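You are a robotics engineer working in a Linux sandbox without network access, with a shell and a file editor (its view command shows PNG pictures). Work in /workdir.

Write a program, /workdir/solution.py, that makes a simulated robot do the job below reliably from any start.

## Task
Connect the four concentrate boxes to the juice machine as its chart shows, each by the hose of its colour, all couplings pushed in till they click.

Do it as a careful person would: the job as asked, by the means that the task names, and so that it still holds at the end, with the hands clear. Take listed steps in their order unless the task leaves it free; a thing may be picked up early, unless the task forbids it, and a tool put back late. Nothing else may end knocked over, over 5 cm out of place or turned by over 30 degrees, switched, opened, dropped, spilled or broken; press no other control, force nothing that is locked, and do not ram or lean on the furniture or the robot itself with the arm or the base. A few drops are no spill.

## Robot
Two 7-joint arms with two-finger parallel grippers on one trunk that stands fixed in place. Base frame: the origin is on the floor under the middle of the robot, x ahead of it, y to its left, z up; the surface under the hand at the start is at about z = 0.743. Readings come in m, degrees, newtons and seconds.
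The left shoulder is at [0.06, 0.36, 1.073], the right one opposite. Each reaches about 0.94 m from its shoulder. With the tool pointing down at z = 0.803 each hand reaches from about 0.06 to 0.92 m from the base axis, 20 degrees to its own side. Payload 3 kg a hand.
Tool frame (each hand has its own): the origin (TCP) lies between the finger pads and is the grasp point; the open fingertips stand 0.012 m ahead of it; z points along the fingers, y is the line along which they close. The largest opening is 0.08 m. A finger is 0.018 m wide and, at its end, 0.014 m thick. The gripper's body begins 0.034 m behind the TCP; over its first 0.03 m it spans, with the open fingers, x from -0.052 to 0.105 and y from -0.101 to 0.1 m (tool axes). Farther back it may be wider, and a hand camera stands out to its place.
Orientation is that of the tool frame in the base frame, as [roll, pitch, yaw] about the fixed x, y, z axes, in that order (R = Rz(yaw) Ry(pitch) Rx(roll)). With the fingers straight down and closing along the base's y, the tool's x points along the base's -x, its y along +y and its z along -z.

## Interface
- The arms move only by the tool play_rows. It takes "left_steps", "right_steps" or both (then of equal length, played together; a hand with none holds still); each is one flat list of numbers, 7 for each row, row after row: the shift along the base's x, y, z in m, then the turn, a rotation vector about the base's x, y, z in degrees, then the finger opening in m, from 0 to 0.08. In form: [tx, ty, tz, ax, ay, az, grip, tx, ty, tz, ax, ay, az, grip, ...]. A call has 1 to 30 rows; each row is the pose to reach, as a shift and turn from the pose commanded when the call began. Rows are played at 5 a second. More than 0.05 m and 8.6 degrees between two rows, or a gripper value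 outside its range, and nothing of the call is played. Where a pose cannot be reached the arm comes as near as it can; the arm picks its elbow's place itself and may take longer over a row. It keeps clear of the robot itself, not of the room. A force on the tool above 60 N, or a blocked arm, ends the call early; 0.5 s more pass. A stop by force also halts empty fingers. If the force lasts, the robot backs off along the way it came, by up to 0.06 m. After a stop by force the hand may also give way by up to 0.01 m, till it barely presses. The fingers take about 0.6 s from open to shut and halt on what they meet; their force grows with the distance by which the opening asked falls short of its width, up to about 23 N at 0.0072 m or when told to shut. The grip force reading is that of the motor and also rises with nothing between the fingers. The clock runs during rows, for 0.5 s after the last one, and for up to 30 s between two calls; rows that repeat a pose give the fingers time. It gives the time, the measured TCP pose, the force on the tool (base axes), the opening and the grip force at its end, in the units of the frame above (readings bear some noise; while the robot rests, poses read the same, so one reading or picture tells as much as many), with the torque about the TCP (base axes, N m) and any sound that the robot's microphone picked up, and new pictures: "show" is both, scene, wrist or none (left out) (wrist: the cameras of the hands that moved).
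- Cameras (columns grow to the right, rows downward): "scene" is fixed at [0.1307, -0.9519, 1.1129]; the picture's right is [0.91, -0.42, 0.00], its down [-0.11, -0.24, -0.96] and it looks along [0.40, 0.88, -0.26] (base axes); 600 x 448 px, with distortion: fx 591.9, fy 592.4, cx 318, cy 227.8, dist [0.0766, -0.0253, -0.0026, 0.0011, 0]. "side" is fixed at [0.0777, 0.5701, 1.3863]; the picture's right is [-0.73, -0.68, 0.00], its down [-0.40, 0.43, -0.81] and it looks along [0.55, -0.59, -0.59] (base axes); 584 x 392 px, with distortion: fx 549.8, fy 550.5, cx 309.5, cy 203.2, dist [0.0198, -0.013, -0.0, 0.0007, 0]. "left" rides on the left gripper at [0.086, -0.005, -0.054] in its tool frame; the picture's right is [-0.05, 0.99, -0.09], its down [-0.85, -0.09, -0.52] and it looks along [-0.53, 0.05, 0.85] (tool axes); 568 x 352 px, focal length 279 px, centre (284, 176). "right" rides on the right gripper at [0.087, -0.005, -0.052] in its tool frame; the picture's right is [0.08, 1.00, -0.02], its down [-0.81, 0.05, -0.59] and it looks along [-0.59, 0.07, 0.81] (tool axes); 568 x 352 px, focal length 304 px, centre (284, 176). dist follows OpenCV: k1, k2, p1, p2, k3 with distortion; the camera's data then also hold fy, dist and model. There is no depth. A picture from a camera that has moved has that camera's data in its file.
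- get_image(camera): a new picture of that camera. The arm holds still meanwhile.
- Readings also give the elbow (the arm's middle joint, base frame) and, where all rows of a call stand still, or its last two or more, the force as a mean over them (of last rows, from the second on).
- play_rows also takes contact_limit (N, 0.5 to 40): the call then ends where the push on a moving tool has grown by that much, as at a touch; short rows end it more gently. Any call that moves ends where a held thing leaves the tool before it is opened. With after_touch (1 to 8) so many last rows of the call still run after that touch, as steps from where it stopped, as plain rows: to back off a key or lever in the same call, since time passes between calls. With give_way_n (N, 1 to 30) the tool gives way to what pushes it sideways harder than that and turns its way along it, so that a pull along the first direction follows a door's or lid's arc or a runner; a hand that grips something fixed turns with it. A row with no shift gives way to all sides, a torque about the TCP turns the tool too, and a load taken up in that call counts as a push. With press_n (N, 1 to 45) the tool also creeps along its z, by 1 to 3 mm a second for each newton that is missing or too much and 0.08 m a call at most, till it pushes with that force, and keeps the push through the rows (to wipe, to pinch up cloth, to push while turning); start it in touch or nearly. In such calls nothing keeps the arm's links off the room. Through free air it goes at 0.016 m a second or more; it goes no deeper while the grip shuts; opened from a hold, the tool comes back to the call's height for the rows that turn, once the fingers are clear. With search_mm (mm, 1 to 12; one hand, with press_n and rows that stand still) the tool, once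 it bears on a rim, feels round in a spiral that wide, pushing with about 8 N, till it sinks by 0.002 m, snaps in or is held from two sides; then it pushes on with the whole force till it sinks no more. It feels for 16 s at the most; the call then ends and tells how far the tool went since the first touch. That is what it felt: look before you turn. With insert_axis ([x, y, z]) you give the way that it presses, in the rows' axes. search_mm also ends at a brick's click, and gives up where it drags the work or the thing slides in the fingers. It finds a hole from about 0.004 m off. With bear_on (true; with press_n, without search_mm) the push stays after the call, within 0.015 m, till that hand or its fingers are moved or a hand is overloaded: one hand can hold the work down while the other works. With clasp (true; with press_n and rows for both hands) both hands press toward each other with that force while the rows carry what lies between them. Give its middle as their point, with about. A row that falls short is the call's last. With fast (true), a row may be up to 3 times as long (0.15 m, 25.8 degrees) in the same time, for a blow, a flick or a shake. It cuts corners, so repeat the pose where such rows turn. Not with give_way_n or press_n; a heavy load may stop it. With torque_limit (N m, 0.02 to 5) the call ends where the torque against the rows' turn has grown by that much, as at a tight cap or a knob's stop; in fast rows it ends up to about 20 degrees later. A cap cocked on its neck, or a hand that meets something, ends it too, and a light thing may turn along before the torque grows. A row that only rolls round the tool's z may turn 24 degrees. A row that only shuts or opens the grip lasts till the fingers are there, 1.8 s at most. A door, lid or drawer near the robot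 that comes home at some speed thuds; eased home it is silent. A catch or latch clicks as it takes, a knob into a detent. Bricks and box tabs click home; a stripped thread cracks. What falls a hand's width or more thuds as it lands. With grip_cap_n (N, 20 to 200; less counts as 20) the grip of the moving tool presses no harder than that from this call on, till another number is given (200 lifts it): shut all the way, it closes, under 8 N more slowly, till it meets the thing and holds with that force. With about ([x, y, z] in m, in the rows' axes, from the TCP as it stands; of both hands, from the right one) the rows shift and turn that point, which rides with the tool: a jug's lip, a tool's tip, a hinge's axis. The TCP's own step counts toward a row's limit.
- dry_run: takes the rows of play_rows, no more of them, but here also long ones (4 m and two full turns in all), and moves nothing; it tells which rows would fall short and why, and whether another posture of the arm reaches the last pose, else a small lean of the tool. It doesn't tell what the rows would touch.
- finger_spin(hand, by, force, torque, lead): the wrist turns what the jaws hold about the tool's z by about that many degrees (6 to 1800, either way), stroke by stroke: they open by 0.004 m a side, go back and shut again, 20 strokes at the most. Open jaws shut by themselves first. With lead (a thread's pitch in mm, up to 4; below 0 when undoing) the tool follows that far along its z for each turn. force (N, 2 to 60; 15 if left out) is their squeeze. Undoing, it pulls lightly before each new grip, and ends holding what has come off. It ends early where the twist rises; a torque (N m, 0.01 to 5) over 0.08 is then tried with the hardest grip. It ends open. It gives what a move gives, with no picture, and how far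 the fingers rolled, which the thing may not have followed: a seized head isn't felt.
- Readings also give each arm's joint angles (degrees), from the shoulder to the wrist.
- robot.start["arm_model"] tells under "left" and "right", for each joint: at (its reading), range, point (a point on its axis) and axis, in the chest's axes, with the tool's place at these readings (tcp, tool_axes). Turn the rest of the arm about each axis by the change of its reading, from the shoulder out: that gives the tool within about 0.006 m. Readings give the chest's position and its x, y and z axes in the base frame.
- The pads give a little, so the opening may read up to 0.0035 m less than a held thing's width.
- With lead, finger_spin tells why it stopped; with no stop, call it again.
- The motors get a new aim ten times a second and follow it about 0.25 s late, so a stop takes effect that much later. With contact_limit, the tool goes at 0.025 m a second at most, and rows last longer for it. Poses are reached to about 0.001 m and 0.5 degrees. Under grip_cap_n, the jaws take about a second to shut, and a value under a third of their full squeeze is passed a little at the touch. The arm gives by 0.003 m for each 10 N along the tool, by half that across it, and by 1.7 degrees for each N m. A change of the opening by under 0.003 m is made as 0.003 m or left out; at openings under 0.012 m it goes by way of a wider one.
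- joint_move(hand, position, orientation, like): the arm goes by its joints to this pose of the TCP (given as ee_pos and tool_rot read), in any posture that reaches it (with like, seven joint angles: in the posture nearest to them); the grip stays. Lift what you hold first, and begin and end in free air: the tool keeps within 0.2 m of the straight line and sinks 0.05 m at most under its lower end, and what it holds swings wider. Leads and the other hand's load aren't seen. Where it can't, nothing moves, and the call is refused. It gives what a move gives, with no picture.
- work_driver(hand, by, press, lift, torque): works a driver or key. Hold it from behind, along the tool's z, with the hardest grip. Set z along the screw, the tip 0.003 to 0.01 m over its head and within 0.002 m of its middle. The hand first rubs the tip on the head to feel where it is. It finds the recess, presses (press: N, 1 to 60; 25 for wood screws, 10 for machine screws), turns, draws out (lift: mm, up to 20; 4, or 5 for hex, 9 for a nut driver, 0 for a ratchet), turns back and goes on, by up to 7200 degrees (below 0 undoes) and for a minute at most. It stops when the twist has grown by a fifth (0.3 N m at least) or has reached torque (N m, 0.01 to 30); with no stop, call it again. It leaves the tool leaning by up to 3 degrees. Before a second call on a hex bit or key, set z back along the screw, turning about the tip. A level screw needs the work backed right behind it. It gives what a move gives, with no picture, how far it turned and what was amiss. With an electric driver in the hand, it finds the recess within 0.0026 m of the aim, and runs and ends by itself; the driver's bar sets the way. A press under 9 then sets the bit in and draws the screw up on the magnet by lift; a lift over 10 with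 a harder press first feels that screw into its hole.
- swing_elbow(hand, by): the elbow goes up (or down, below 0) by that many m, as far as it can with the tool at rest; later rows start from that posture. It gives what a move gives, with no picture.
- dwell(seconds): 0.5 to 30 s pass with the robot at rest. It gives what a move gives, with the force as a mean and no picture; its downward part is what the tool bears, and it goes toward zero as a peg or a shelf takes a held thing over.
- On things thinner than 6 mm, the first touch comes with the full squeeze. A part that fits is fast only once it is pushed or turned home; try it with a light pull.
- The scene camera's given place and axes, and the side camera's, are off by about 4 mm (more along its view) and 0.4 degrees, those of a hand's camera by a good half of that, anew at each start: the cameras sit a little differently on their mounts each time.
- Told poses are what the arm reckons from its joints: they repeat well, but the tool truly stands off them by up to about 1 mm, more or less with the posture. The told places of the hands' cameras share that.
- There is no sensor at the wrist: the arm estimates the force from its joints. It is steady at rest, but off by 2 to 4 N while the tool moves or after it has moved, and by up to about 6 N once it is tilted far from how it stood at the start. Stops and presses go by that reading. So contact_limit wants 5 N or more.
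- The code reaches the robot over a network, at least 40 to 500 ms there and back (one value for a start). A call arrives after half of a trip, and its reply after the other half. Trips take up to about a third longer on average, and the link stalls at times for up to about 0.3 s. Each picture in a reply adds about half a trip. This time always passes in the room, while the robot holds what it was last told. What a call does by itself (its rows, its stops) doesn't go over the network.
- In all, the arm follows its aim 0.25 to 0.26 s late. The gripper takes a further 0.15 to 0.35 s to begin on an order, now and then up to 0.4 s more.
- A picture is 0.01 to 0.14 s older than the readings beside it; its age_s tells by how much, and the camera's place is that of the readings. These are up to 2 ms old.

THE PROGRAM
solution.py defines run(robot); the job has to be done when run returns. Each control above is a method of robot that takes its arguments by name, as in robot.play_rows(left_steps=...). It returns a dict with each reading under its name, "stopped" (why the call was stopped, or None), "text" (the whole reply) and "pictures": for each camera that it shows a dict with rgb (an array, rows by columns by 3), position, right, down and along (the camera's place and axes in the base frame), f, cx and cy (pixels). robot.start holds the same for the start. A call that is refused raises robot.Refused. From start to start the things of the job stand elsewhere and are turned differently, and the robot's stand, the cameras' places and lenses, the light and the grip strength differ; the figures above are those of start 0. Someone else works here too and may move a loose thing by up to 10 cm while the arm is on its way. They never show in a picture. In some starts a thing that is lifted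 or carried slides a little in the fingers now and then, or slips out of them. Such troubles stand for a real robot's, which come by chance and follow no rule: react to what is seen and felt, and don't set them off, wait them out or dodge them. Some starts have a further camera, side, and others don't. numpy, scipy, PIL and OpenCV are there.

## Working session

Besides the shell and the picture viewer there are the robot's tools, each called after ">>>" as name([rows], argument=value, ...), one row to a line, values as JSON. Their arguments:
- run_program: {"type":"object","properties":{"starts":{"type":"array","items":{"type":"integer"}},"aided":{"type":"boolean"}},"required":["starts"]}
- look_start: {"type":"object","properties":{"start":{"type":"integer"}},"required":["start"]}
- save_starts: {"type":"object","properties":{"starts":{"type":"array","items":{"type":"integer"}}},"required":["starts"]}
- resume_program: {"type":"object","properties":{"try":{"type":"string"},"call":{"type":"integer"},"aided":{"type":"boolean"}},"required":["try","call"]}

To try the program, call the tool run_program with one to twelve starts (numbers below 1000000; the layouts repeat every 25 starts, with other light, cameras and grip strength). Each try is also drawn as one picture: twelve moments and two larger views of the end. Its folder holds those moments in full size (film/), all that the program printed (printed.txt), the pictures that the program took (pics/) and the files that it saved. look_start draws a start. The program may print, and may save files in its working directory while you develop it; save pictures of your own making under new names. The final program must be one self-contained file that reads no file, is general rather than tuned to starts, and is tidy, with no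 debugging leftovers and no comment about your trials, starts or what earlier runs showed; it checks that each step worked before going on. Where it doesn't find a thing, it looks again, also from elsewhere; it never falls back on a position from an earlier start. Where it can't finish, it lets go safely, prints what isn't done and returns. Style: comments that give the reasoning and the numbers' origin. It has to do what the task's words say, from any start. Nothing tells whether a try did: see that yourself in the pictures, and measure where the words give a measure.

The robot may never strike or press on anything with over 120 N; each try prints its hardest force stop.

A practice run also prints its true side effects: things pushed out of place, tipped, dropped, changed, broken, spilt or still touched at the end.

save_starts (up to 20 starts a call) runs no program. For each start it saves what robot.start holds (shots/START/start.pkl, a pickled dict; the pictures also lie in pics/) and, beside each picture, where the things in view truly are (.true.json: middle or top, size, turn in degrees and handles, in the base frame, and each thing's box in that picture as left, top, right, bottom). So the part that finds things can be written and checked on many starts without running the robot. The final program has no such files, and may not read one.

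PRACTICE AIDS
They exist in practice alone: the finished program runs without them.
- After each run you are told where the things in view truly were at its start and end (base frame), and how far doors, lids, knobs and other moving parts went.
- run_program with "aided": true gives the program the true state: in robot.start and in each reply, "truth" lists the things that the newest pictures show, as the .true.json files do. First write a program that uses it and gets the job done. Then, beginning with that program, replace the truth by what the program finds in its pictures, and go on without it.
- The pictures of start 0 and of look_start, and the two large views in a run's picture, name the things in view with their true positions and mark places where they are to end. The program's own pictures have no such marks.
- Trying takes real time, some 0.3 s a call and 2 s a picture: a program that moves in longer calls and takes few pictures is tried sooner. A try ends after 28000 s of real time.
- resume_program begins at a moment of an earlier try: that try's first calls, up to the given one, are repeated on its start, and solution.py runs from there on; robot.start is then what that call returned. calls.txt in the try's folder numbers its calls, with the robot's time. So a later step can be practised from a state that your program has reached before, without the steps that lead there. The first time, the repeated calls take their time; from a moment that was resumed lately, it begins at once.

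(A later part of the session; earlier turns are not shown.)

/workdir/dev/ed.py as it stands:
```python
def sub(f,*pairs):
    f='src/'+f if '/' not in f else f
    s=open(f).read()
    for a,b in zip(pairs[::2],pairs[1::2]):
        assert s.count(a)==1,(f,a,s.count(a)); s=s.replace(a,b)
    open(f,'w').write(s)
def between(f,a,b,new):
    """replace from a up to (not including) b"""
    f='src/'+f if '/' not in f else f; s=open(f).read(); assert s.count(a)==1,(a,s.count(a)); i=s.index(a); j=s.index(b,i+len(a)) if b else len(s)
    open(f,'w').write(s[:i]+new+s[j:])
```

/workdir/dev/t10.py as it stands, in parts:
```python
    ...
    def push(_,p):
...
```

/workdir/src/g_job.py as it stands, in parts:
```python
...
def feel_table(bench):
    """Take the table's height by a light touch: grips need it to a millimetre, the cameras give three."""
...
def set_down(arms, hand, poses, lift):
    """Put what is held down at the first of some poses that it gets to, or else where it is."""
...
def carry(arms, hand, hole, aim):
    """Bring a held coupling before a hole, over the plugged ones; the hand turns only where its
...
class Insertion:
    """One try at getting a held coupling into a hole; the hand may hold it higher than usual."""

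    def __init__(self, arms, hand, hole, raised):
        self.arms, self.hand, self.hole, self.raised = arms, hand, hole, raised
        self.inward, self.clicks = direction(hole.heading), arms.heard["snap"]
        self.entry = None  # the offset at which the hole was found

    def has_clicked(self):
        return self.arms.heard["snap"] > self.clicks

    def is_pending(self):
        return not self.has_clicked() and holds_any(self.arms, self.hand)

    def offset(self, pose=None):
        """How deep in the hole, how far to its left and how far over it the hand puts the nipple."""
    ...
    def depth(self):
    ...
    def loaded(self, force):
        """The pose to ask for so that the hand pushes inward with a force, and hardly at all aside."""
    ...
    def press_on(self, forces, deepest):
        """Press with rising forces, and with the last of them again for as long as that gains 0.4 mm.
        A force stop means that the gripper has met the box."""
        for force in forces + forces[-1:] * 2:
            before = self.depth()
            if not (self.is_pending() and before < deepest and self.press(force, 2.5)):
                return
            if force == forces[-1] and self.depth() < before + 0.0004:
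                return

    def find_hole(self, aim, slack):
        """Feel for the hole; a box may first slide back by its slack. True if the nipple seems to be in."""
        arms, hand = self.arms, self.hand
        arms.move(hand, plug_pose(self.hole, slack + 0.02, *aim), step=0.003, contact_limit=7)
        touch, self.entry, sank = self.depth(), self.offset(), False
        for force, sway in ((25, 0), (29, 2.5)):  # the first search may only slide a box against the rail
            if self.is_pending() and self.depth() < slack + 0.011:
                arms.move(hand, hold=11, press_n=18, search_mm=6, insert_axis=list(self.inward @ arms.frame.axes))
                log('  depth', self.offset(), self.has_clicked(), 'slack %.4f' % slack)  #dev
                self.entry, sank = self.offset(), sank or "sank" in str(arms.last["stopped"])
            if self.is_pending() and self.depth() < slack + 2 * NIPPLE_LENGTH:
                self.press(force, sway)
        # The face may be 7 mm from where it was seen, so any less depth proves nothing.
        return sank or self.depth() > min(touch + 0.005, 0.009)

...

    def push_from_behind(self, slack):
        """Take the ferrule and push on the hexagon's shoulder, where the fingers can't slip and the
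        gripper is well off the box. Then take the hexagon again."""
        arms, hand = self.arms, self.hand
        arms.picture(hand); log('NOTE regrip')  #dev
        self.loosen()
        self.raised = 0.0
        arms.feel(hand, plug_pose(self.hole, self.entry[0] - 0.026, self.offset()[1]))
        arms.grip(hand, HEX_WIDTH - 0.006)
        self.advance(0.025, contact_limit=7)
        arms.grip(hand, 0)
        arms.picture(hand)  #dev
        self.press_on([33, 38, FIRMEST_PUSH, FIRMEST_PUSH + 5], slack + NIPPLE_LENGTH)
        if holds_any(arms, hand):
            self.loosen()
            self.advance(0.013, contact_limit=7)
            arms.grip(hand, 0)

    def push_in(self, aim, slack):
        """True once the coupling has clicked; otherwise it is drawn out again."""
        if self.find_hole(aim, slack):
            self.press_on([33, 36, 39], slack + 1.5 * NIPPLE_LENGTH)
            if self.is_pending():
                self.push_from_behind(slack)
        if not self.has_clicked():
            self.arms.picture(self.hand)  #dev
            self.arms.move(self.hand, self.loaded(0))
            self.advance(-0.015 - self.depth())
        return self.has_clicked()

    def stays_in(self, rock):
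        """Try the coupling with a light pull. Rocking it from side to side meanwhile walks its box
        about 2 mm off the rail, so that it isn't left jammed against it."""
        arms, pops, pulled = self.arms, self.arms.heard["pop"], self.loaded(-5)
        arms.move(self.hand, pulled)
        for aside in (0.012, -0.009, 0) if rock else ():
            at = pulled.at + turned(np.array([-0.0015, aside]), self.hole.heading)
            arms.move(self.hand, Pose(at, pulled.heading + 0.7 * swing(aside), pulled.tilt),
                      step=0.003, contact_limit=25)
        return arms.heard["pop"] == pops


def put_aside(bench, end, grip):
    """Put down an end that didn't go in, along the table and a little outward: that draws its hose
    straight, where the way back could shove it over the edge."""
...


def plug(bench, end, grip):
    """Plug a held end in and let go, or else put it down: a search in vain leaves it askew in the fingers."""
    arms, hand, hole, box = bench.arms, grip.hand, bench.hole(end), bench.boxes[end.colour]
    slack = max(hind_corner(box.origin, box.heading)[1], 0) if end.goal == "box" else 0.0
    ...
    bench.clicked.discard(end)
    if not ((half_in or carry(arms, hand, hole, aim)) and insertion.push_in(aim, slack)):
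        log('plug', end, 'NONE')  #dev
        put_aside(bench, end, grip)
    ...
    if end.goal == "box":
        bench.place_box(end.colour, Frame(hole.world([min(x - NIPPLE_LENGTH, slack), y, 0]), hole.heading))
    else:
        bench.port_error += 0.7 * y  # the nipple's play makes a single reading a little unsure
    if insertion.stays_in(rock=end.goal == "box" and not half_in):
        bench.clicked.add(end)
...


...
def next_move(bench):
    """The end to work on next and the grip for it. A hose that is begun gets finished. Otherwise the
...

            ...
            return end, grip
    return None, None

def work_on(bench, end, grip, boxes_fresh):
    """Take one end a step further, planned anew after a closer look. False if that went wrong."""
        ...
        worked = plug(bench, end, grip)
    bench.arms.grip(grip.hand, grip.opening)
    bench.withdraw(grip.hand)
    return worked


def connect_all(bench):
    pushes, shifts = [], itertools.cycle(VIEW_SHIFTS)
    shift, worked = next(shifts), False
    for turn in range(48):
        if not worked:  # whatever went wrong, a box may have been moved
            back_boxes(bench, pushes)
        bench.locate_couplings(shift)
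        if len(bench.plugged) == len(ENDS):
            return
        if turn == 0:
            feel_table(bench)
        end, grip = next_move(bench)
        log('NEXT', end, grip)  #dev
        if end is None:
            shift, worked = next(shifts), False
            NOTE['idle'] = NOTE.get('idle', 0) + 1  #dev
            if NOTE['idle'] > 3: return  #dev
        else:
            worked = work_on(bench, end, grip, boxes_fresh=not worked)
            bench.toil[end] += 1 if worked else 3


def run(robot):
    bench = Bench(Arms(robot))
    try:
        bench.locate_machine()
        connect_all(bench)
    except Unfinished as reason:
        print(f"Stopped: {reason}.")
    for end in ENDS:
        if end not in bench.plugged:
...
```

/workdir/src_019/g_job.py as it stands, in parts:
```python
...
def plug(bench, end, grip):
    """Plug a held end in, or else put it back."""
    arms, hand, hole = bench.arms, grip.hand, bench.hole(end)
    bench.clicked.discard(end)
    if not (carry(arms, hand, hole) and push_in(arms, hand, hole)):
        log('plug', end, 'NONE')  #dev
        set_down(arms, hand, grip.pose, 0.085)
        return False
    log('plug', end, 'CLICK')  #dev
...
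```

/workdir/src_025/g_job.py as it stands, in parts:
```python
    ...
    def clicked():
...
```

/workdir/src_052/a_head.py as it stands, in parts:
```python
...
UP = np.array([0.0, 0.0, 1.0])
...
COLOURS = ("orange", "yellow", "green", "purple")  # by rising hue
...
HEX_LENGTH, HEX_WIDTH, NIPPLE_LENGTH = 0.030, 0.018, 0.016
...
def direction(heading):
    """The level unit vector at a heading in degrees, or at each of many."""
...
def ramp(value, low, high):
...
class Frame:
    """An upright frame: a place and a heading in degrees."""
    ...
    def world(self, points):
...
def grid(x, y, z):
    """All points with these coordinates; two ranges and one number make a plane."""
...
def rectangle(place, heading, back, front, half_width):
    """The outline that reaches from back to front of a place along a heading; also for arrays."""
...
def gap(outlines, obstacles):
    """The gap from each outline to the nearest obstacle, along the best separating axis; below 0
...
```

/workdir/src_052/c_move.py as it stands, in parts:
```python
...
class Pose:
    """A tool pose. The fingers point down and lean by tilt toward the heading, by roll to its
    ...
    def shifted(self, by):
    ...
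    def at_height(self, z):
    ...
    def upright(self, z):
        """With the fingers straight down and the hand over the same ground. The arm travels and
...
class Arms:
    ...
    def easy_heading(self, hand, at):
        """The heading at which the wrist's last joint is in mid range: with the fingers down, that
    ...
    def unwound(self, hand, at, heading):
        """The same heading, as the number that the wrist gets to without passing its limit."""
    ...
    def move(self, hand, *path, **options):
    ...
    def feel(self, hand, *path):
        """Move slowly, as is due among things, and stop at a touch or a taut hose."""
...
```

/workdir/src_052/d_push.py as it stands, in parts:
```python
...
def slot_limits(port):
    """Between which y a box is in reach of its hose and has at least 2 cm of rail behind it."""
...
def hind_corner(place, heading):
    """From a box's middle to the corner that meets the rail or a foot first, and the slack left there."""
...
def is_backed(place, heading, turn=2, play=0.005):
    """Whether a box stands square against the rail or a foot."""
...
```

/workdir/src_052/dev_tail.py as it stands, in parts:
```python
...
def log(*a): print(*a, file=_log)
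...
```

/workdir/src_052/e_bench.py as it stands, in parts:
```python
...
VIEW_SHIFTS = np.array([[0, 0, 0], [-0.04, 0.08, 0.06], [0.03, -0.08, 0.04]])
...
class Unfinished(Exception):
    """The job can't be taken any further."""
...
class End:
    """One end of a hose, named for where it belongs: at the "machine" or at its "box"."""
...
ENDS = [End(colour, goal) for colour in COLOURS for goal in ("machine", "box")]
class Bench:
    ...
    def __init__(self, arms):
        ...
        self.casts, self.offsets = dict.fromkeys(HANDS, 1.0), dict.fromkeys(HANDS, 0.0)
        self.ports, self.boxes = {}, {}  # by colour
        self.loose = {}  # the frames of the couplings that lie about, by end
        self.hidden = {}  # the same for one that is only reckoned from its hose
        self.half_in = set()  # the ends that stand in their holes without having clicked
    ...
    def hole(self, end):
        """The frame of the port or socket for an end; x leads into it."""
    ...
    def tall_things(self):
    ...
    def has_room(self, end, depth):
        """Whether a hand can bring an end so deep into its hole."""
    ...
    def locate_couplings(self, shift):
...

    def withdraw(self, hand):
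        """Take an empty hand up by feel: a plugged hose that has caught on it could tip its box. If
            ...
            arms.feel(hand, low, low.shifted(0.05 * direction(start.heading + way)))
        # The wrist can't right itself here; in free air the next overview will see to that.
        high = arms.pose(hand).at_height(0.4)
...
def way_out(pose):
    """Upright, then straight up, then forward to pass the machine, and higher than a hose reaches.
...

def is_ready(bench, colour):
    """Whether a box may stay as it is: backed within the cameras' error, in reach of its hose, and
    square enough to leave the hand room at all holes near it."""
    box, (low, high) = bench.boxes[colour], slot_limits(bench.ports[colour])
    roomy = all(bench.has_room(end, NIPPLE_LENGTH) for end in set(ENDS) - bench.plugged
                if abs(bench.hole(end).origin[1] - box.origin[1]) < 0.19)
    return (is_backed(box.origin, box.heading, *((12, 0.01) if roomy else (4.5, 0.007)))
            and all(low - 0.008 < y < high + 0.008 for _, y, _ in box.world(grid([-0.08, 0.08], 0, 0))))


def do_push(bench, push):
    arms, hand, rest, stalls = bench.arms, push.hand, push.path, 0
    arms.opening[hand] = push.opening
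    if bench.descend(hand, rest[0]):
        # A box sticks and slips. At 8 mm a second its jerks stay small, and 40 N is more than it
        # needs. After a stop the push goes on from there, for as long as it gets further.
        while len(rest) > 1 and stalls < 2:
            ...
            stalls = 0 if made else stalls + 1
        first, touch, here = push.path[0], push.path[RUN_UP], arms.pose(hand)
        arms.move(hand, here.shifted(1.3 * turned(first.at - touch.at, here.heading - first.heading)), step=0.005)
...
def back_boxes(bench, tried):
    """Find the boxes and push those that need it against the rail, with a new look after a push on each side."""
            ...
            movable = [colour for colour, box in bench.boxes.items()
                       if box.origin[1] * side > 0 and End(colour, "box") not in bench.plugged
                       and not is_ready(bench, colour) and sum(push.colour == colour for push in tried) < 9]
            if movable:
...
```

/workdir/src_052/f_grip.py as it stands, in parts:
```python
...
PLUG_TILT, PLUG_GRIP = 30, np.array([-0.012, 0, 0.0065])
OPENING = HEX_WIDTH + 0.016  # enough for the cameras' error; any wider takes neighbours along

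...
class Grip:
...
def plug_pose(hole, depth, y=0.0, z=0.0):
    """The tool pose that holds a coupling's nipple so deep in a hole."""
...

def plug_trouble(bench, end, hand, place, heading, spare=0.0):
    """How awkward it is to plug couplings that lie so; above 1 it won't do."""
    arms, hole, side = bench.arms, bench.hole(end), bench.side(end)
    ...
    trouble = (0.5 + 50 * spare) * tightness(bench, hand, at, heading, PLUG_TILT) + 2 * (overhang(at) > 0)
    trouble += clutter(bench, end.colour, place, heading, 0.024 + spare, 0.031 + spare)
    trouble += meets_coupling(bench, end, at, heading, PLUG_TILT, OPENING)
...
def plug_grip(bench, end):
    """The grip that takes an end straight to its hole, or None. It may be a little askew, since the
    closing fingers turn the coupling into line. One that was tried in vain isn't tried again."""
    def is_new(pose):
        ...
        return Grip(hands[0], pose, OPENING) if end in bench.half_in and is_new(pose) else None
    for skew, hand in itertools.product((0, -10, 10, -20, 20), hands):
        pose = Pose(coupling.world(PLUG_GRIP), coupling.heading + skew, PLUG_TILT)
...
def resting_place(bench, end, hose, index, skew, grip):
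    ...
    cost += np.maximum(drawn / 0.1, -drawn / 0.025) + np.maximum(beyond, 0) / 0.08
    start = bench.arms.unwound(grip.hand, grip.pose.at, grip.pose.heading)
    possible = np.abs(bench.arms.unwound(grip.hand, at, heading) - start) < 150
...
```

```bash
cd /workdir && python - <<'E'
import sys; sys.path.insert(0,'dev')
from ed import *
G='src/g_job.py'
sub(G,'''    """One try at getting a held coupling into a hole; the hand may hold it higher than usual."""

    def __init__(self, arms, hand, hole, raised):
        self.arms, self.hand, self.hole, self.raised = arms, hand, hole, raised
        self.inward, self.clicks = direction(hole.heading), arms.heard["snap"]
        self.entry = None  # the offset at which the hole was found
''','''    """One try at getting a coupling that has just been gripped into its hole."""

    def __init__(self, bench, end, hand):
        self.arms, self.hand, self.hole = bench.arms, hand, bench.hole(end)
        self.inward, self.clicks = direction(self.hole.heading), self.arms.heard["snap"]
        box = bench.boxes[end.colour]
        self.may_slide = end.goal == "box"
        self.slack = max(hind_corner(box.origin, box.heading)[1], 0) * self.may_slide
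        # By this much the hand holds the coupling higher than usual.
        self.raised = max(self.arms.pose(hand).at[2] - PLUG_HEIGHT, 0) * (end not in bench.half_in)
        self.aim = np.add(next(bench.aims[end]), (0, self.raised))
        self.entry = None  # the offset at which the hole was found
''',
'''    def find_hole(self, aim, slack):
        """Feel for the hole; a box may first slide back by its slack. True if the nipple seems to be in."""
        arms, hand = self.arms, self.hand
        arms.move(hand, plug_pose(self.hole, slack + 0.02, *aim), step=0.003, contact_limit=7)
        touch, self.entry, sank = self.depth(), self.offset(), False
        for force, sway in ((25, 0), (29, 2.5)):  # the first search may only slide a box against the rail
            if self.is_pending() and self.depth() < slack + 0.011:
''','''    def find_hole(self):
        """Feel for the hole. True if the nipple seems to be in it."""
        arms, hand, slack = self.arms, self.hand, self.slack
        arms.move(hand, plug_pose(self.hole, slack + 0.02, *self.aim), step=0.003, contact_limit=7)
        touch, self.entry, sank = self.depth(), self.offset(), False
        # Sinking by 4 mm settles it at the machine; a box may only have slid against the rail.
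        surely_in = slack + 0.011 if self.may_slide else min(max(touch, 0) + 0.004, 0.011)
        for force, sway in ((25, 0), (29, 2.5)):
            if self.is_pending() and self.depth() < surely_in:
''',
'def push_from_behind(self, slack):','def push_from_behind(self):',
'FIRMEST_PUSH + 5], slack + NIPPLE_LENGTH)','FIRMEST_PUSH + 5], NIPPLE_LENGTH)',
'before < deepest and','before < self.slack + deepest and',
'''    def push_in(self, aim, slack):''','''    def push_in(self):''',
'''        if self.find_hole(aim, slack):
            self.press_on([33, 36, 39], slack + 1.5 * NIPPLE_LENGTH)
            if self.is_pending():
                self.push_from_behind(slack)''','''        if self.find_hole():
            self.press_on([33, 36, 39], 1.5 * NIPPLE_LENGTH)
            if self.is_pending():
                self.push_from_behind()''')
between(G,'    def stays_in','def put_aside','''    def stays_in(self):
        """Try the coupling with a light pull."""
        pops = self.arms.heard["pop"]
        self.arms.move(self.hand, self.loaded(-5))
        return self.arms.heard["pop"] == pops


''')
between(G,'    arms, hand, hole, box = bench.arms, grip.hand',"        log('plug', end, 'NONE')",'''    arms, hand, hole = bench.arms, grip.hand, bench.hole(end)
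    insertion = Insertion(bench, end, hand)
    if insertion.raised > .002: log('NOTE raised%d' % (1000 * insertion.raised))  #dev
    bench.clicked.discard(end)
    if not ((end in bench.half_in or carry(arms, hand, hole, insertion.aim)) and insertion.push_in()):
''')
sub(G,'min(x - NIPPLE_LENGTH, slack), y, 0]','min(x - NIPPLE_LENGTH, insertion.slack), y, 0]',
'insertion.stays_in(rock=end.goal == "box" and not half_in)','insertion.stays_in()',
'''    bench.arms.grip(grip.hand, grip.opening)
    bench.withdraw(grip.hand)''','''    bench.arms.grip(grip.hand, grip.opening)
    if end not in bench.clicked:
        bench.shake_off(grip.hand)
    bench.withdraw(grip.hand)''')
between(G,'def connect_all','def run','''def connect_all(bench):
    pushes, shifts = [], itertools.cycle(VIEW_SHIFTS)
    shift, boxes_in_doubt, idle = next(shifts), True, 0
    for turn in range(60):
        if boxes_in_doubt:
            back_boxes(bench, pushes)
        bench.locate_couplings(shift)
        done = len(bench.plugged) == len(ENDS)
        # A hose may have dragged its box off; the coupling is then missed where it was.
        if (done or bench.plugged != bench.clicked) and not boxes_in_doubt:
            boxes_in_doubt = True
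            continue
        if done:
            return
        if turn == 0:
            feel_table(bench)
        end, grip = next_move(bench)
        log('NEXT', end, grip)  #dev
        if end:
            worked = work_on(bench, end, grip, boxes_fresh=boxes_in_doubt)
            bench.toil[end] += 1 if worked else 3
            boxes_in_doubt, idle = not worked, 0
        elif idle < 2 * len(VIEW_SHIFTS):
            shift, boxes_in_doubt, idle = next(shifts), True, idle + 1
        else:
            raise Unfinished("no further coupling can be found and reached")
    raise Unfinished("too many tries came to nothing")


''')
B='src/e_bench.py'
between(B,'    def withdraw','        # The wrist can\'t right itself','''    def shake_off(self, hand):
        """A hose can hang in the crook of a finger, above its pad. It drops when the open hand turns
        to and fro, which is done low and where its corners, 0.14 m out, miss everything."""
        arms, here = self.arms, self.arms.pose(hand)
        risen = here.upright(max(here.at[2], 0.09))
        room = gap(rectangle(risen.at, 0, 0, 0, 0), self.tall_things())
        spot = risen.at_height(0.13).shifted(min(0, room - 0.155) * direction(0))
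        if arms.feel(hand, risen, spot):
            easy, arms.opening[hand] = arms.easy_heading(hand, spot.at), 0.08
            headings = np.clip(here.heading + np.array([40, -40, 0]), easy - 150, easy + 150)
            arms.feel(hand, *(Pose(spot.at, heading) for heading in headings))

    def withdraw(self, hand):
        """Take an empty hand up by feel: a plugged hose that has caught on it drags its box from 8 N on."""
        arms = self.arms
        for limit in (7, 9, 11, 11):
            if arms.move(hand, *way_out(arms.pose(hand)), step=0.02, contact_limit=limit):
                return
            if not arms.last["stopped"]:
                break
            log('NOTE hooked')  #dev
            if arms.pose(hand).at[0] < -0.05:  # further back, it would come down on a box
                self.shake_off(hand)
''')
between(B,'def is_ready','def do_push','''def is_ready(bench, colour):
    """Whether a box may stay as it is: backed within the cameras' error, in reach of its hose, and
    square enough to leave the hand room at all holes near it. Once it is plugged, it only has to
    keep out of the way and near its place."""
    box, (low, high) = bench.boxes[colour], slot_limits(bench.ports[colour])
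    roomy = all(bench.has_room(end, NIPPLE_LENGTH) for end in set(ENDS) - bench.clicked
                if abs(bench.hole(end).origin[1] - box.origin[1]) < 0.19)
    turn, play = (12, 0.01) if roomy else (4.5, 0.007)
    play += 0.006 * min(bench.stalls[colour], 2)  # what can't be pushed on is nearer the rail than it looks
    if End(colour, "box") in bench.clicked:
        return is_backed(box.origin, box.heading, *((24, 0.035) if roomy else (turn, play)))
    return (is_backed(box.origin, box.heading, turn, play)
            and all(low - 0.008 < y < high + 0.008 for _, y, _ in box.world(grid([-0.08, 0.08], 0, 0))))


''')
sub(B,'''        first, touch, here = push.path[0]''','''        bench.stalls[push.colour] += stalls > 0 and is_backed(push.result.origin, push.result.heading)
        first, touch, here = push.path[0]''',
'''                       if box.origin[1] * side > 0 and End(colour, "box") not in bench.plugged
                       and not is_ready(bench, colour) and sum(push.colour == colour for push in tried) < 9]''',
'''                       if box.origin[1] * side > 0 and not is_ready(bench, colour)
                       and sum(push.colour == colour for push in tried) < 9]''',
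'''        self.ports, self.boxes = {}, {}  # by colour
''','''        self.ports, self.boxes = {}, {}  # by colour
        self.stalls = dict.fromkeys(COLOURS, 0)  # how often a box stood fast against a push to the rail
''')
F='src/f_grip.py'
sub(F,'''OPENING = HEX_WIDTH''','''PLUG_HEIGHT = HEX_WIDTH / 2 + PLUG_GRIP[2]
# So much higher, the fingertips ride on a hose beside the hexagon and still reach below its edges.
OVER_HOSE = 0.005
OPENING = HEX_WIDTH''',
'''def plug_trouble(bench, end, hand, place, heading, spare=0.0):
    """How awkward it is to plug couplings that lie so; above 1 it won't do."""''',
'''def plug_trouble(bench, end, hand, place, heading, spare, bare=0.031):
    """How awkward it is to plug couplings that lie so, with some room to spare and no other hose
    as far to either side as bare; above 1 it won't do."""''',
'0.024 + spare, 0.031 + spare)','0.024 + spare, bare + spare)',
'''    closing fingers turn the coupling into line. One that was tried in vain isn't tried again."""''',
'''    closing fingers turn the coupling into line, or pass over a hose that lies beside it. One that
    was tried in vain isn't tried again."""''')
between(F,'    for skew, hand in itertools.product((0, -10','    return None','''    for raised, skew, hand in itertools.product((OVER_HOSE,), (0, -10, 10, -20, 20), hands):
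        pose = Pose(coupling.world(PLUG_GRIP + raised * UP), coupling.heading + skew, PLUG_TILT)
        place = Frame(pose.at, pose.heading).world([-PLUG_GRIP])
        trouble = plug_trouble(bench, end, hand, place, np.array([pose.heading]), abs(skew) / 5000,
                               0.003 if raised else 0.031)
        if is_new(pose) and trouble < 1:
            return Grip(hand, pose, OPENING + abs(skew) / 2500)
''')
sub(F,'''    start = bench.arms.unwound(grip.hand, grip.pose.at''','''    for old in bench.tried[end]:  # an end that is back where it was is held there by other hoses
        if old.set_down and np.linalg.norm(old.pose.at - grip.pose.at) < 0.08:
            cost += ramp(np.linalg.norm(old.set_down.at - old.pose.at - shift, axis=1), 0.09, 0.03)
    start = bench.arms.unwound(grip.hand, grip.pose.at''')
E
dev/build.sh; grep -B1 -A8 "^plan purple z8\* n6 > 0.057" runs/052_start803/log.txt | dev/short.sh 160 | grep -v " l \["
```

```text
1690 solution.py
boxes 0.90 h83 0.083 0.387 -4 | 0.92 h135 0.081 0.237 2 | 0.94 h334 0.049 -0.219 2 | 0.89 h107 0.070 -0.424 3
plan purple z8* n6 > 0.057 -0.219 0
 c36 t119.5 r [-0.1104 -0.2032 0.2497] -16 -0 0 F [0.0,0.9,0.9] g 0.0399 J 1 0 51 18 
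 c37 t127.3 r [-0.07 -0.214 0.0801] -16 42 0 F [0.8,-1.5,1.0] g 0.0399 J -43 -13 -26 50 {cl11} 
 c38 t130.9 r [-0.0492 -0.2118 0.0796] -18 42 -0 F [-9.3,-3.5,3.8] g 0.0395 J -42 -11 -23 51 {cl38} 
 c39 t132.4 r [-0.066 -0.2112 0.08 ] -18 42 0 F [2.2,-2.1,2.4] g 0.0399 J -44 -10 -25 50 
 c40 t142.8 r [-0.1201 -0.1979 0.3099] -18 -0 0 F [-0.8,-0.2,0.3] g 0.0399 J 3 0 59 21 {cl11} 
 c41 t145.2 r [-0.2623 -0.2647 0.4746] -0 17 -0 F [0.5,1.0,0.2] g 0.0801 J -3 -1 63 -3 
```

```bash
cd /workdir && ls && wc -l src/*.py && cat src/a_head.py src/c_move.py
```

```text
dev
pics
runs
shots
solution.py
src
src_013
src_016
src_019
src_025
src_026
src_037
src_046
src_052
start0
view
  113 src/a_head.py
  272 src/b_see.py
  183 src/c_move.py
  206 src/d_push.py
   36 src/dev_tail.py
  323 src/e_bench.py
  214 src/f_grip.py
  343 src/g_job.py
 1690 total
"""Connect four concentrate boxes to the juice machine, each by the hose of its colour."""
import contextlib
import itertools
from dataclasses import dataclass

import cv2
import numpy as np
from scipy import ndimage
from scipy.spatial.transform import Rotation

UP = np.array([0.0, 0.0, 1.0])
HANDS = {"left": 1, "right": -1}  # the sign of y on each hand's side
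COLOURS = ("orange", "yellow", "green", "purple")  # by rising hue

# Sizes of the parts in m, by triangulation from the hand cameras and by touch.
BOX_DEPTH, BOX_WIDTH, BOX_HEIGHT = 0.16, 0.105, 0.188
HOLE_HEIGHT = 0.05  # of ports and box sockets alike
HEX_LENGTH, HEX_WIDTH, NIPPLE_LENGTH = 0.030, 0.018, 0.016
HOSE_LENGTH, HOSE_WIDTH = 0.52, 0.007

# Once the machine is found, everything is reckoned in its frame: the origin lies on the table
# under the middle of the port block's face, x leads into the machine and y to the left.
PORT_Y = (0.087, 0.029, -0.029, -0.087)  # ports 1 to 4
ROW_Z = (0.325, 0.271, 0.217, 0.163)  # chart rows 1 to 4
CHART_X = 0.046
RAIL_X, RAIL_END_Y = 0.159, 0.46  # the fixed rail behind the boxes
FOOT_X, FOOT_END_Y = 0.138, 0.178  # the machine's bolted feet stand out in front of it
EDGE_X, EDGE_Y = -0.336, 0.6  # the table's front and side edges
# Outlines on the table are rectangles: x, y, heading, half length, half width.
CABINET = np.array([0.246, 0, 0, 0.2, 0.154])
PORT_BLOCK = np.array([0.023, 0, 0, 0.023, 0.124])


# ---------------------------------------------------------------------------------- geometry

def direction(heading):
    """The level unit vector at a heading in degrees, or at each of many."""
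    angle = np.radians(heading)
    return np.stack([np.cos(angle), np.sin(angle), np.zeros_like(angle)], -1)


def heading_of(vector):
    return np.degrees(np.arctan2(vector[..., 1], vector[..., 0]))


def wrap(angle, period=360):
    return (angle + period / 2) % period - period / 2


def steps(low, high, step):
    """From low to high, both included."""
    return np.arange(low, high + step / 2, step)


def ramp(value, low, high):
    return np.clip((value - low) / (high - low), 0, 1)


@dataclass
class Frame:
    """An upright frame: a place and a heading in degrees."""
    origin: np.ndarray
    heading: float = 0.0

    @property
    def axes(self):
        return np.array([direction(self.heading), direction(self.heading + 90), UP])

    def world(self, points):
        return self.origin + np.asarray(points) @ self.axes

    def local(self, points):
        return (np.asarray(points) - self.origin) @ self.axes.T


def grid(x, y, z):
    """All points with these coordinates; two ranges and one number make a plane."""
    return np.squeeze(np.stack(np.meshgrid(x, y, z, indexing="ij"), -1))


def overhang(places, margin=0.0):
    """How far places lie beyond the table's edges, or a margin inside them."""
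    beyond = np.maximum(EDGE_X - places[..., 0], np.abs(places[..., 1]) - EDGE_Y)
    return np.maximum(0, beyond + margin)


def rectangle(place, heading, back, front, half_width):
    """The outline that reaches from back to front of a place along a heading; also for arrays."""
    middle = place[..., :2] + direction(heading)[..., :2] * (front + back) / 2
    parts = (middle[..., 0], middle[..., 1], heading, (front - back) / 2, half_width)
    return np.stack(np.broadcast_arrays(*parts), -1)


def box_outline(place, heading):
    return rectangle(place, heading, -BOX_DEPTH / 2, BOX_DEPTH / 2, BOX_WIDTH / 2)


def gap(outlines, obstacles):
    """The gap from each outline to the nearest obstacle, along the best separating axis; below 0
    where they overlap."""
    def beyond_sides(one, other):
        x, y, heading, length, width = np.moveaxis(one, -1, 0)
        dx, dy = other[..., 0] - x, other[..., 1] - y
        own, turn = np.radians(heading), np.radians(other[..., 2] - heading)
        cos, sin = np.abs(np.cos(turn)), np.abs(np.sin(turn))
        return np.maximum(
            np.abs(dx * np.cos(own) + dy * np.sin(own)) - length - other[..., 3] * cos - other[..., 4] * sin,
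            np.abs(dy * np.cos(own) - dx * np.sin(own)) - width - other[..., 3] * sin - other[..., 4] * cos)

    return np.min([np.maximum(beyond_sides(outlines, obstacle), beyond_sides(obstacle, outlines))
                   for obstacle in obstacles], 0)


# ------------------------------------------------------------------------------------ moving

FINGERS_DOWN = Rotation.from_euler("y", 180, degrees=True)
GIVE, SIDE_GIVE = 0.00034, 0.00015  # how far a leaning hand yields to a level push, and aside; m per N
OVER_BOXES, TRAVEL_HEIGHT = 0.16, 0.25  # from where the gripper's body, and the whole hand, clears them


@dataclass
class Pose:
    """A tool pose. The fingers point down and lean by tilt toward the heading, by roll to its
    left; they close across the heading, and the camera trails behind."""
    at: np.ndarray
    heading: float
    tilt: float = 0.0
    roll: float = 0.0

    @property
    def rotation(self):
        angles = [self.heading, -self.tilt, self.roll]
        return Rotation.from_euler("ZYX", angles, degrees=True) * FINGERS_DOWN

    def shifted(self, by):
        return Pose(self.at + by, self.heading, self.tilt, self.roll)

    def at_height(self, z):
        return self.shifted((z - self.at[2]) * UP)

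    def upright(self, z):
        """With the fingers straight down and the hand over the same ground. The arm travels and
        turns like this: a leaning hand takes the wrist through its straight pose, where it flips."""
        return Pose(self.at - self.tilt / 1000 * direction(self.heading), self.heading).at_height(z)

    def way_to(self, goal, step):
        """Poses up to the goal, at most step m and 8 degrees apart (a row may turn 8.6)."""
        start, end = (np.array([*pose.at, pose.heading, pose.tilt, pose.roll]) for pose in (self, goal))
        change = end - start
        turn = np.hypot(abs(change[3]) + abs(change[5]), change[4])
        count = int(max(np.linalg.norm(change[:3]) / step, turn / 8)) + 1
        return [Pose(row[:3], *row[3:]) for row in np.linspace(start, end, count + 1)[1:]]


def camera_pose(place, heading, tilt):
    """The tool pose that puts the hand's camera at a place."""
    pose = Pose(np.asarray(place), heading, tilt)
    return pose.shifted(-pose.rotation.apply([0.086, -0.005, -0.053]))


def camera_outline(at, heading, tilt):
    return rectangle(at, heading, -0.12 - tilt / 1000, -0.03, 0.048)


def hand_room(at, heading, tilt, obstacles):
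    """How far a low hand stays off some obstacles. Its outline from above was found by touch: the
    wide body, a lug in front of it and the camera behind; higher up, the wrist leans out further."""
    parts = (rectangle(at, heading, -0.035 - tilt / 900, 0.03 - tilt / 1100, 0.102),
             rectangle(at, heading, 0, 0.053 - tilt / 1000, 0.025),
             camera_outline(at, heading, tilt))
    wrist = rectangle(at, heading + 180 * (tilt >= 0), abs(tilt) / 600, 0.07 + abs(tilt) / 220, 0.07)
    return np.min([gap(part, obstacles) for part in parts] + [gap(wrist, [CABINET])], 0)


class Arms:
    """The robot, moved by poses in a frame, with its latest readings."""

    def __init__(self, robot):
        self.robot, self.last = robot, robot.start
        self.model = robot.start["arm_model"]
        self.frame = Frame(np.zeros(3))
        self.opening = dict.fromkeys(HANDS, 0.08)
        self.heard = {"snap": 0, "pop": 0}  # couplings that went home, and that came off

    def pose(self, hand):
        rotation = Rotation.from_euler("xyz", self.last[f"{hand}_tool_rot"], degrees=True)
        heading, pitch, roll = (rotation * FINGERS_DOWN.inv()).as_euler("ZYX", degrees=True)
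        at = self.frame.local(self.last[f"{hand}_ee_pos"])
        return Pose(at, self.unwound(hand, at, heading - self.frame.heading), -pitch, roll)

    def gap(self, hand):
        return self.last[f"{hand}_finger_gap"]

    def force(self, hand):
        return self.frame.axes @ self.last[f"{hand}_force"]

    def shoulder(self, hand):
        return self.frame.local(np.add(self.last["chest position"], self.model[hand]["point"][0]))

    def easy_heading(self, hand, at):
        """The heading at which the wrist's last joint is in mid range: with the fingers down, that
        joint reads the heading less the bearing from the shoulder, mirrored on the right."""
        return HANDS[hand] * np.mean(self.model[hand]["range"][-1]) + heading_of(at - self.shoulder(hand))

    def unwound(self, hand, at, heading):
        """The same heading, as the number that the wrist gets to without passing its limit."""
        easy = self.easy_heading(hand, at)
        return easy + wrap(heading - easy)

    def reserve(self, hand, at, heading, tilt):
        """How far inside the arm's reach poses lie, in m; a degree of the wrist counts as 1 mm.
        The lengths and angles are those of the arm's model, with the elbow up."""
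        lean = np.radians(tilt)
        flange = at - 0.207 * (np.sin(lean) * direction(heading) - np.cos(lean) * UP)
        twist = np.abs(wrap(heading - self.easy_heading(hand, flange)))
        span = flange - self.shoulder(hand)
        outward = np.arctan(np.tan(lean) * np.cos(np.radians(heading - heading_of(span))))
        ahead = np.hypot(span[..., 0], span[..., 1]) - 0.088 * np.cos(outward)
        down = 0.088 * np.sin(outward) - span[..., 2]
        stretch = np.hypot(ahead, down)  # to the wrist, by an upper arm of 0.327 and a forearm of 0.393
        slope = np.arctan2(down, ahead) + np.arccos(np.minimum(1, (stretch + 0.0475 / stretch) / 0.786))
        bend = np.degrees(slope + outward) + 12 - 90  # backward, from the forearm's axis
        return np.min([0.703 - stretch, stretch - 0.22, (152 - twist) / 1000, (28 - bend) / 1000], 0)

    def access(self, hand, at, heading, tilt):
        """The reserve at poses and, for low ones, at the upright poses that the hand comes down from."""
        over = (at - tilt / 1000 * direction(heading)) * [1, 1, 0] + TRAVEL_HEIGHT * UP
        above = np.where(at[..., 2] < OVER_BOXES, self.reserve(hand, over, heading, 0), np.inf)
        return np.minimum(self.reserve(hand, at, heading, tilt), above)

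    def play(self, paths, step=0.045, hold=0, **options):
        """Take each hand through its poses, then rest for hold rows. False if one fell short."""
        rows = {}
        for hand, path in paths.items():
            rows[hand] = [self.pose(hand)]
            for goal in path:
                goal = Pose(goal.at, self.unwound(hand, goal.at, goal.heading), goal.tilt, goal.roll)
                rows[hand] += rows[hand][-1].way_to(goal, step)
        count = max(map(len, rows.values())) + hold
        # 20 rows a call keep its whole turn under the 180 degrees that a rotation vector can tell.
        for first in range(1, count, 20):
            call = {}
            for hand, poses in rows.items():
                poses = poses + poses[-1:] * (count - len(poses))
                start = poses[first - 1]
                call[f"{hand}_steps"] = [
                    float(number) for pose in poses[first:first + 20] for number in (
                        *(pose.at - start.at) @ self.frame.axes,
                        *(pose.rotation * start.rotation.inv()).as_rotvec(degrees=True) @ self.frame.axes,
                        self.opening[hand])]
            self.last = self.robot.play_rows(**call, **options)
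            trace_call(self, paths, options, first + 20 >= count)  #dev
            for sound, line in itertools.product(self.heard, self.last["text"].splitlines()):
                self.heard[sound] += "heard" in line and sound in line
            if self.last["stopped"] or "out of reach" in self.last["text"]:
                return False
        return True

    def move(self, hand, *path, **options):
        return self.play({hand: path}, **options)

    def feel(self, hand, *path):
        """Move slowly, as is due among things, and stop at a touch or a taut hose."""
        return self.move(hand, *path, step=0.02, contact_limit=11)

    def grip(self, hand, opening):
        self.opening[hand] = opening
        self.move(hand, hold=1)

    def untwist(self, hand, pose):
        """Rows let the upper arm and forearm drift about their own axes, in the end to their limits.
        In free air, take up a pose with a posture like the one at the start."""
        twists = np.take(self.last[f"{hand}_joint angles"], [2, 4])
        miss = self.pose(hand).at - pose.at
        if (np.abs(twists).max() > 25 or np.linalg.norm(miss) > 0.01) and max(miss[0], -miss[2]) < 0.12:
            rotation = Pose(pose.at, pose.heading + self.frame.heading, pose.tilt).rotation
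            with contextlib.suppress(self.robot.Refused):
                self.last = self.robot.joint_move(
                    hand=hand, position=self.frame.world(pose.at).tolist(),
                    orientation=rotation.as_euler("xyz", degrees=True).tolist(), like=self.model[hand]["at"])
            log('  untwist', hand, twists); trace_call(self, {hand: [pose]}, {})  #dev

    def settle_wrist(self, hand):
        """A leaning hand's wrist is nearly straight. If the forearm is rolled far as well, it locks and
        the hand strays from its rows. The roll is least where the elbow stands highest."""
        if abs(self.last[f"{hand}_joint angles"][4]) > 35:
            with contextlib.suppress(self.robot.Refused):
                self.last = self.robot.swing_elbow(hand=hand, by=0.03)
            log('NOTE elbow'); trace_call(self, {hand: []}, {})  #dev

    def picture(self, hand):
        reply = self.robot.get_image(camera=hand)
        trace_picture(self, hand, reply)  #dev
        return reply["pictures"][hand]
```

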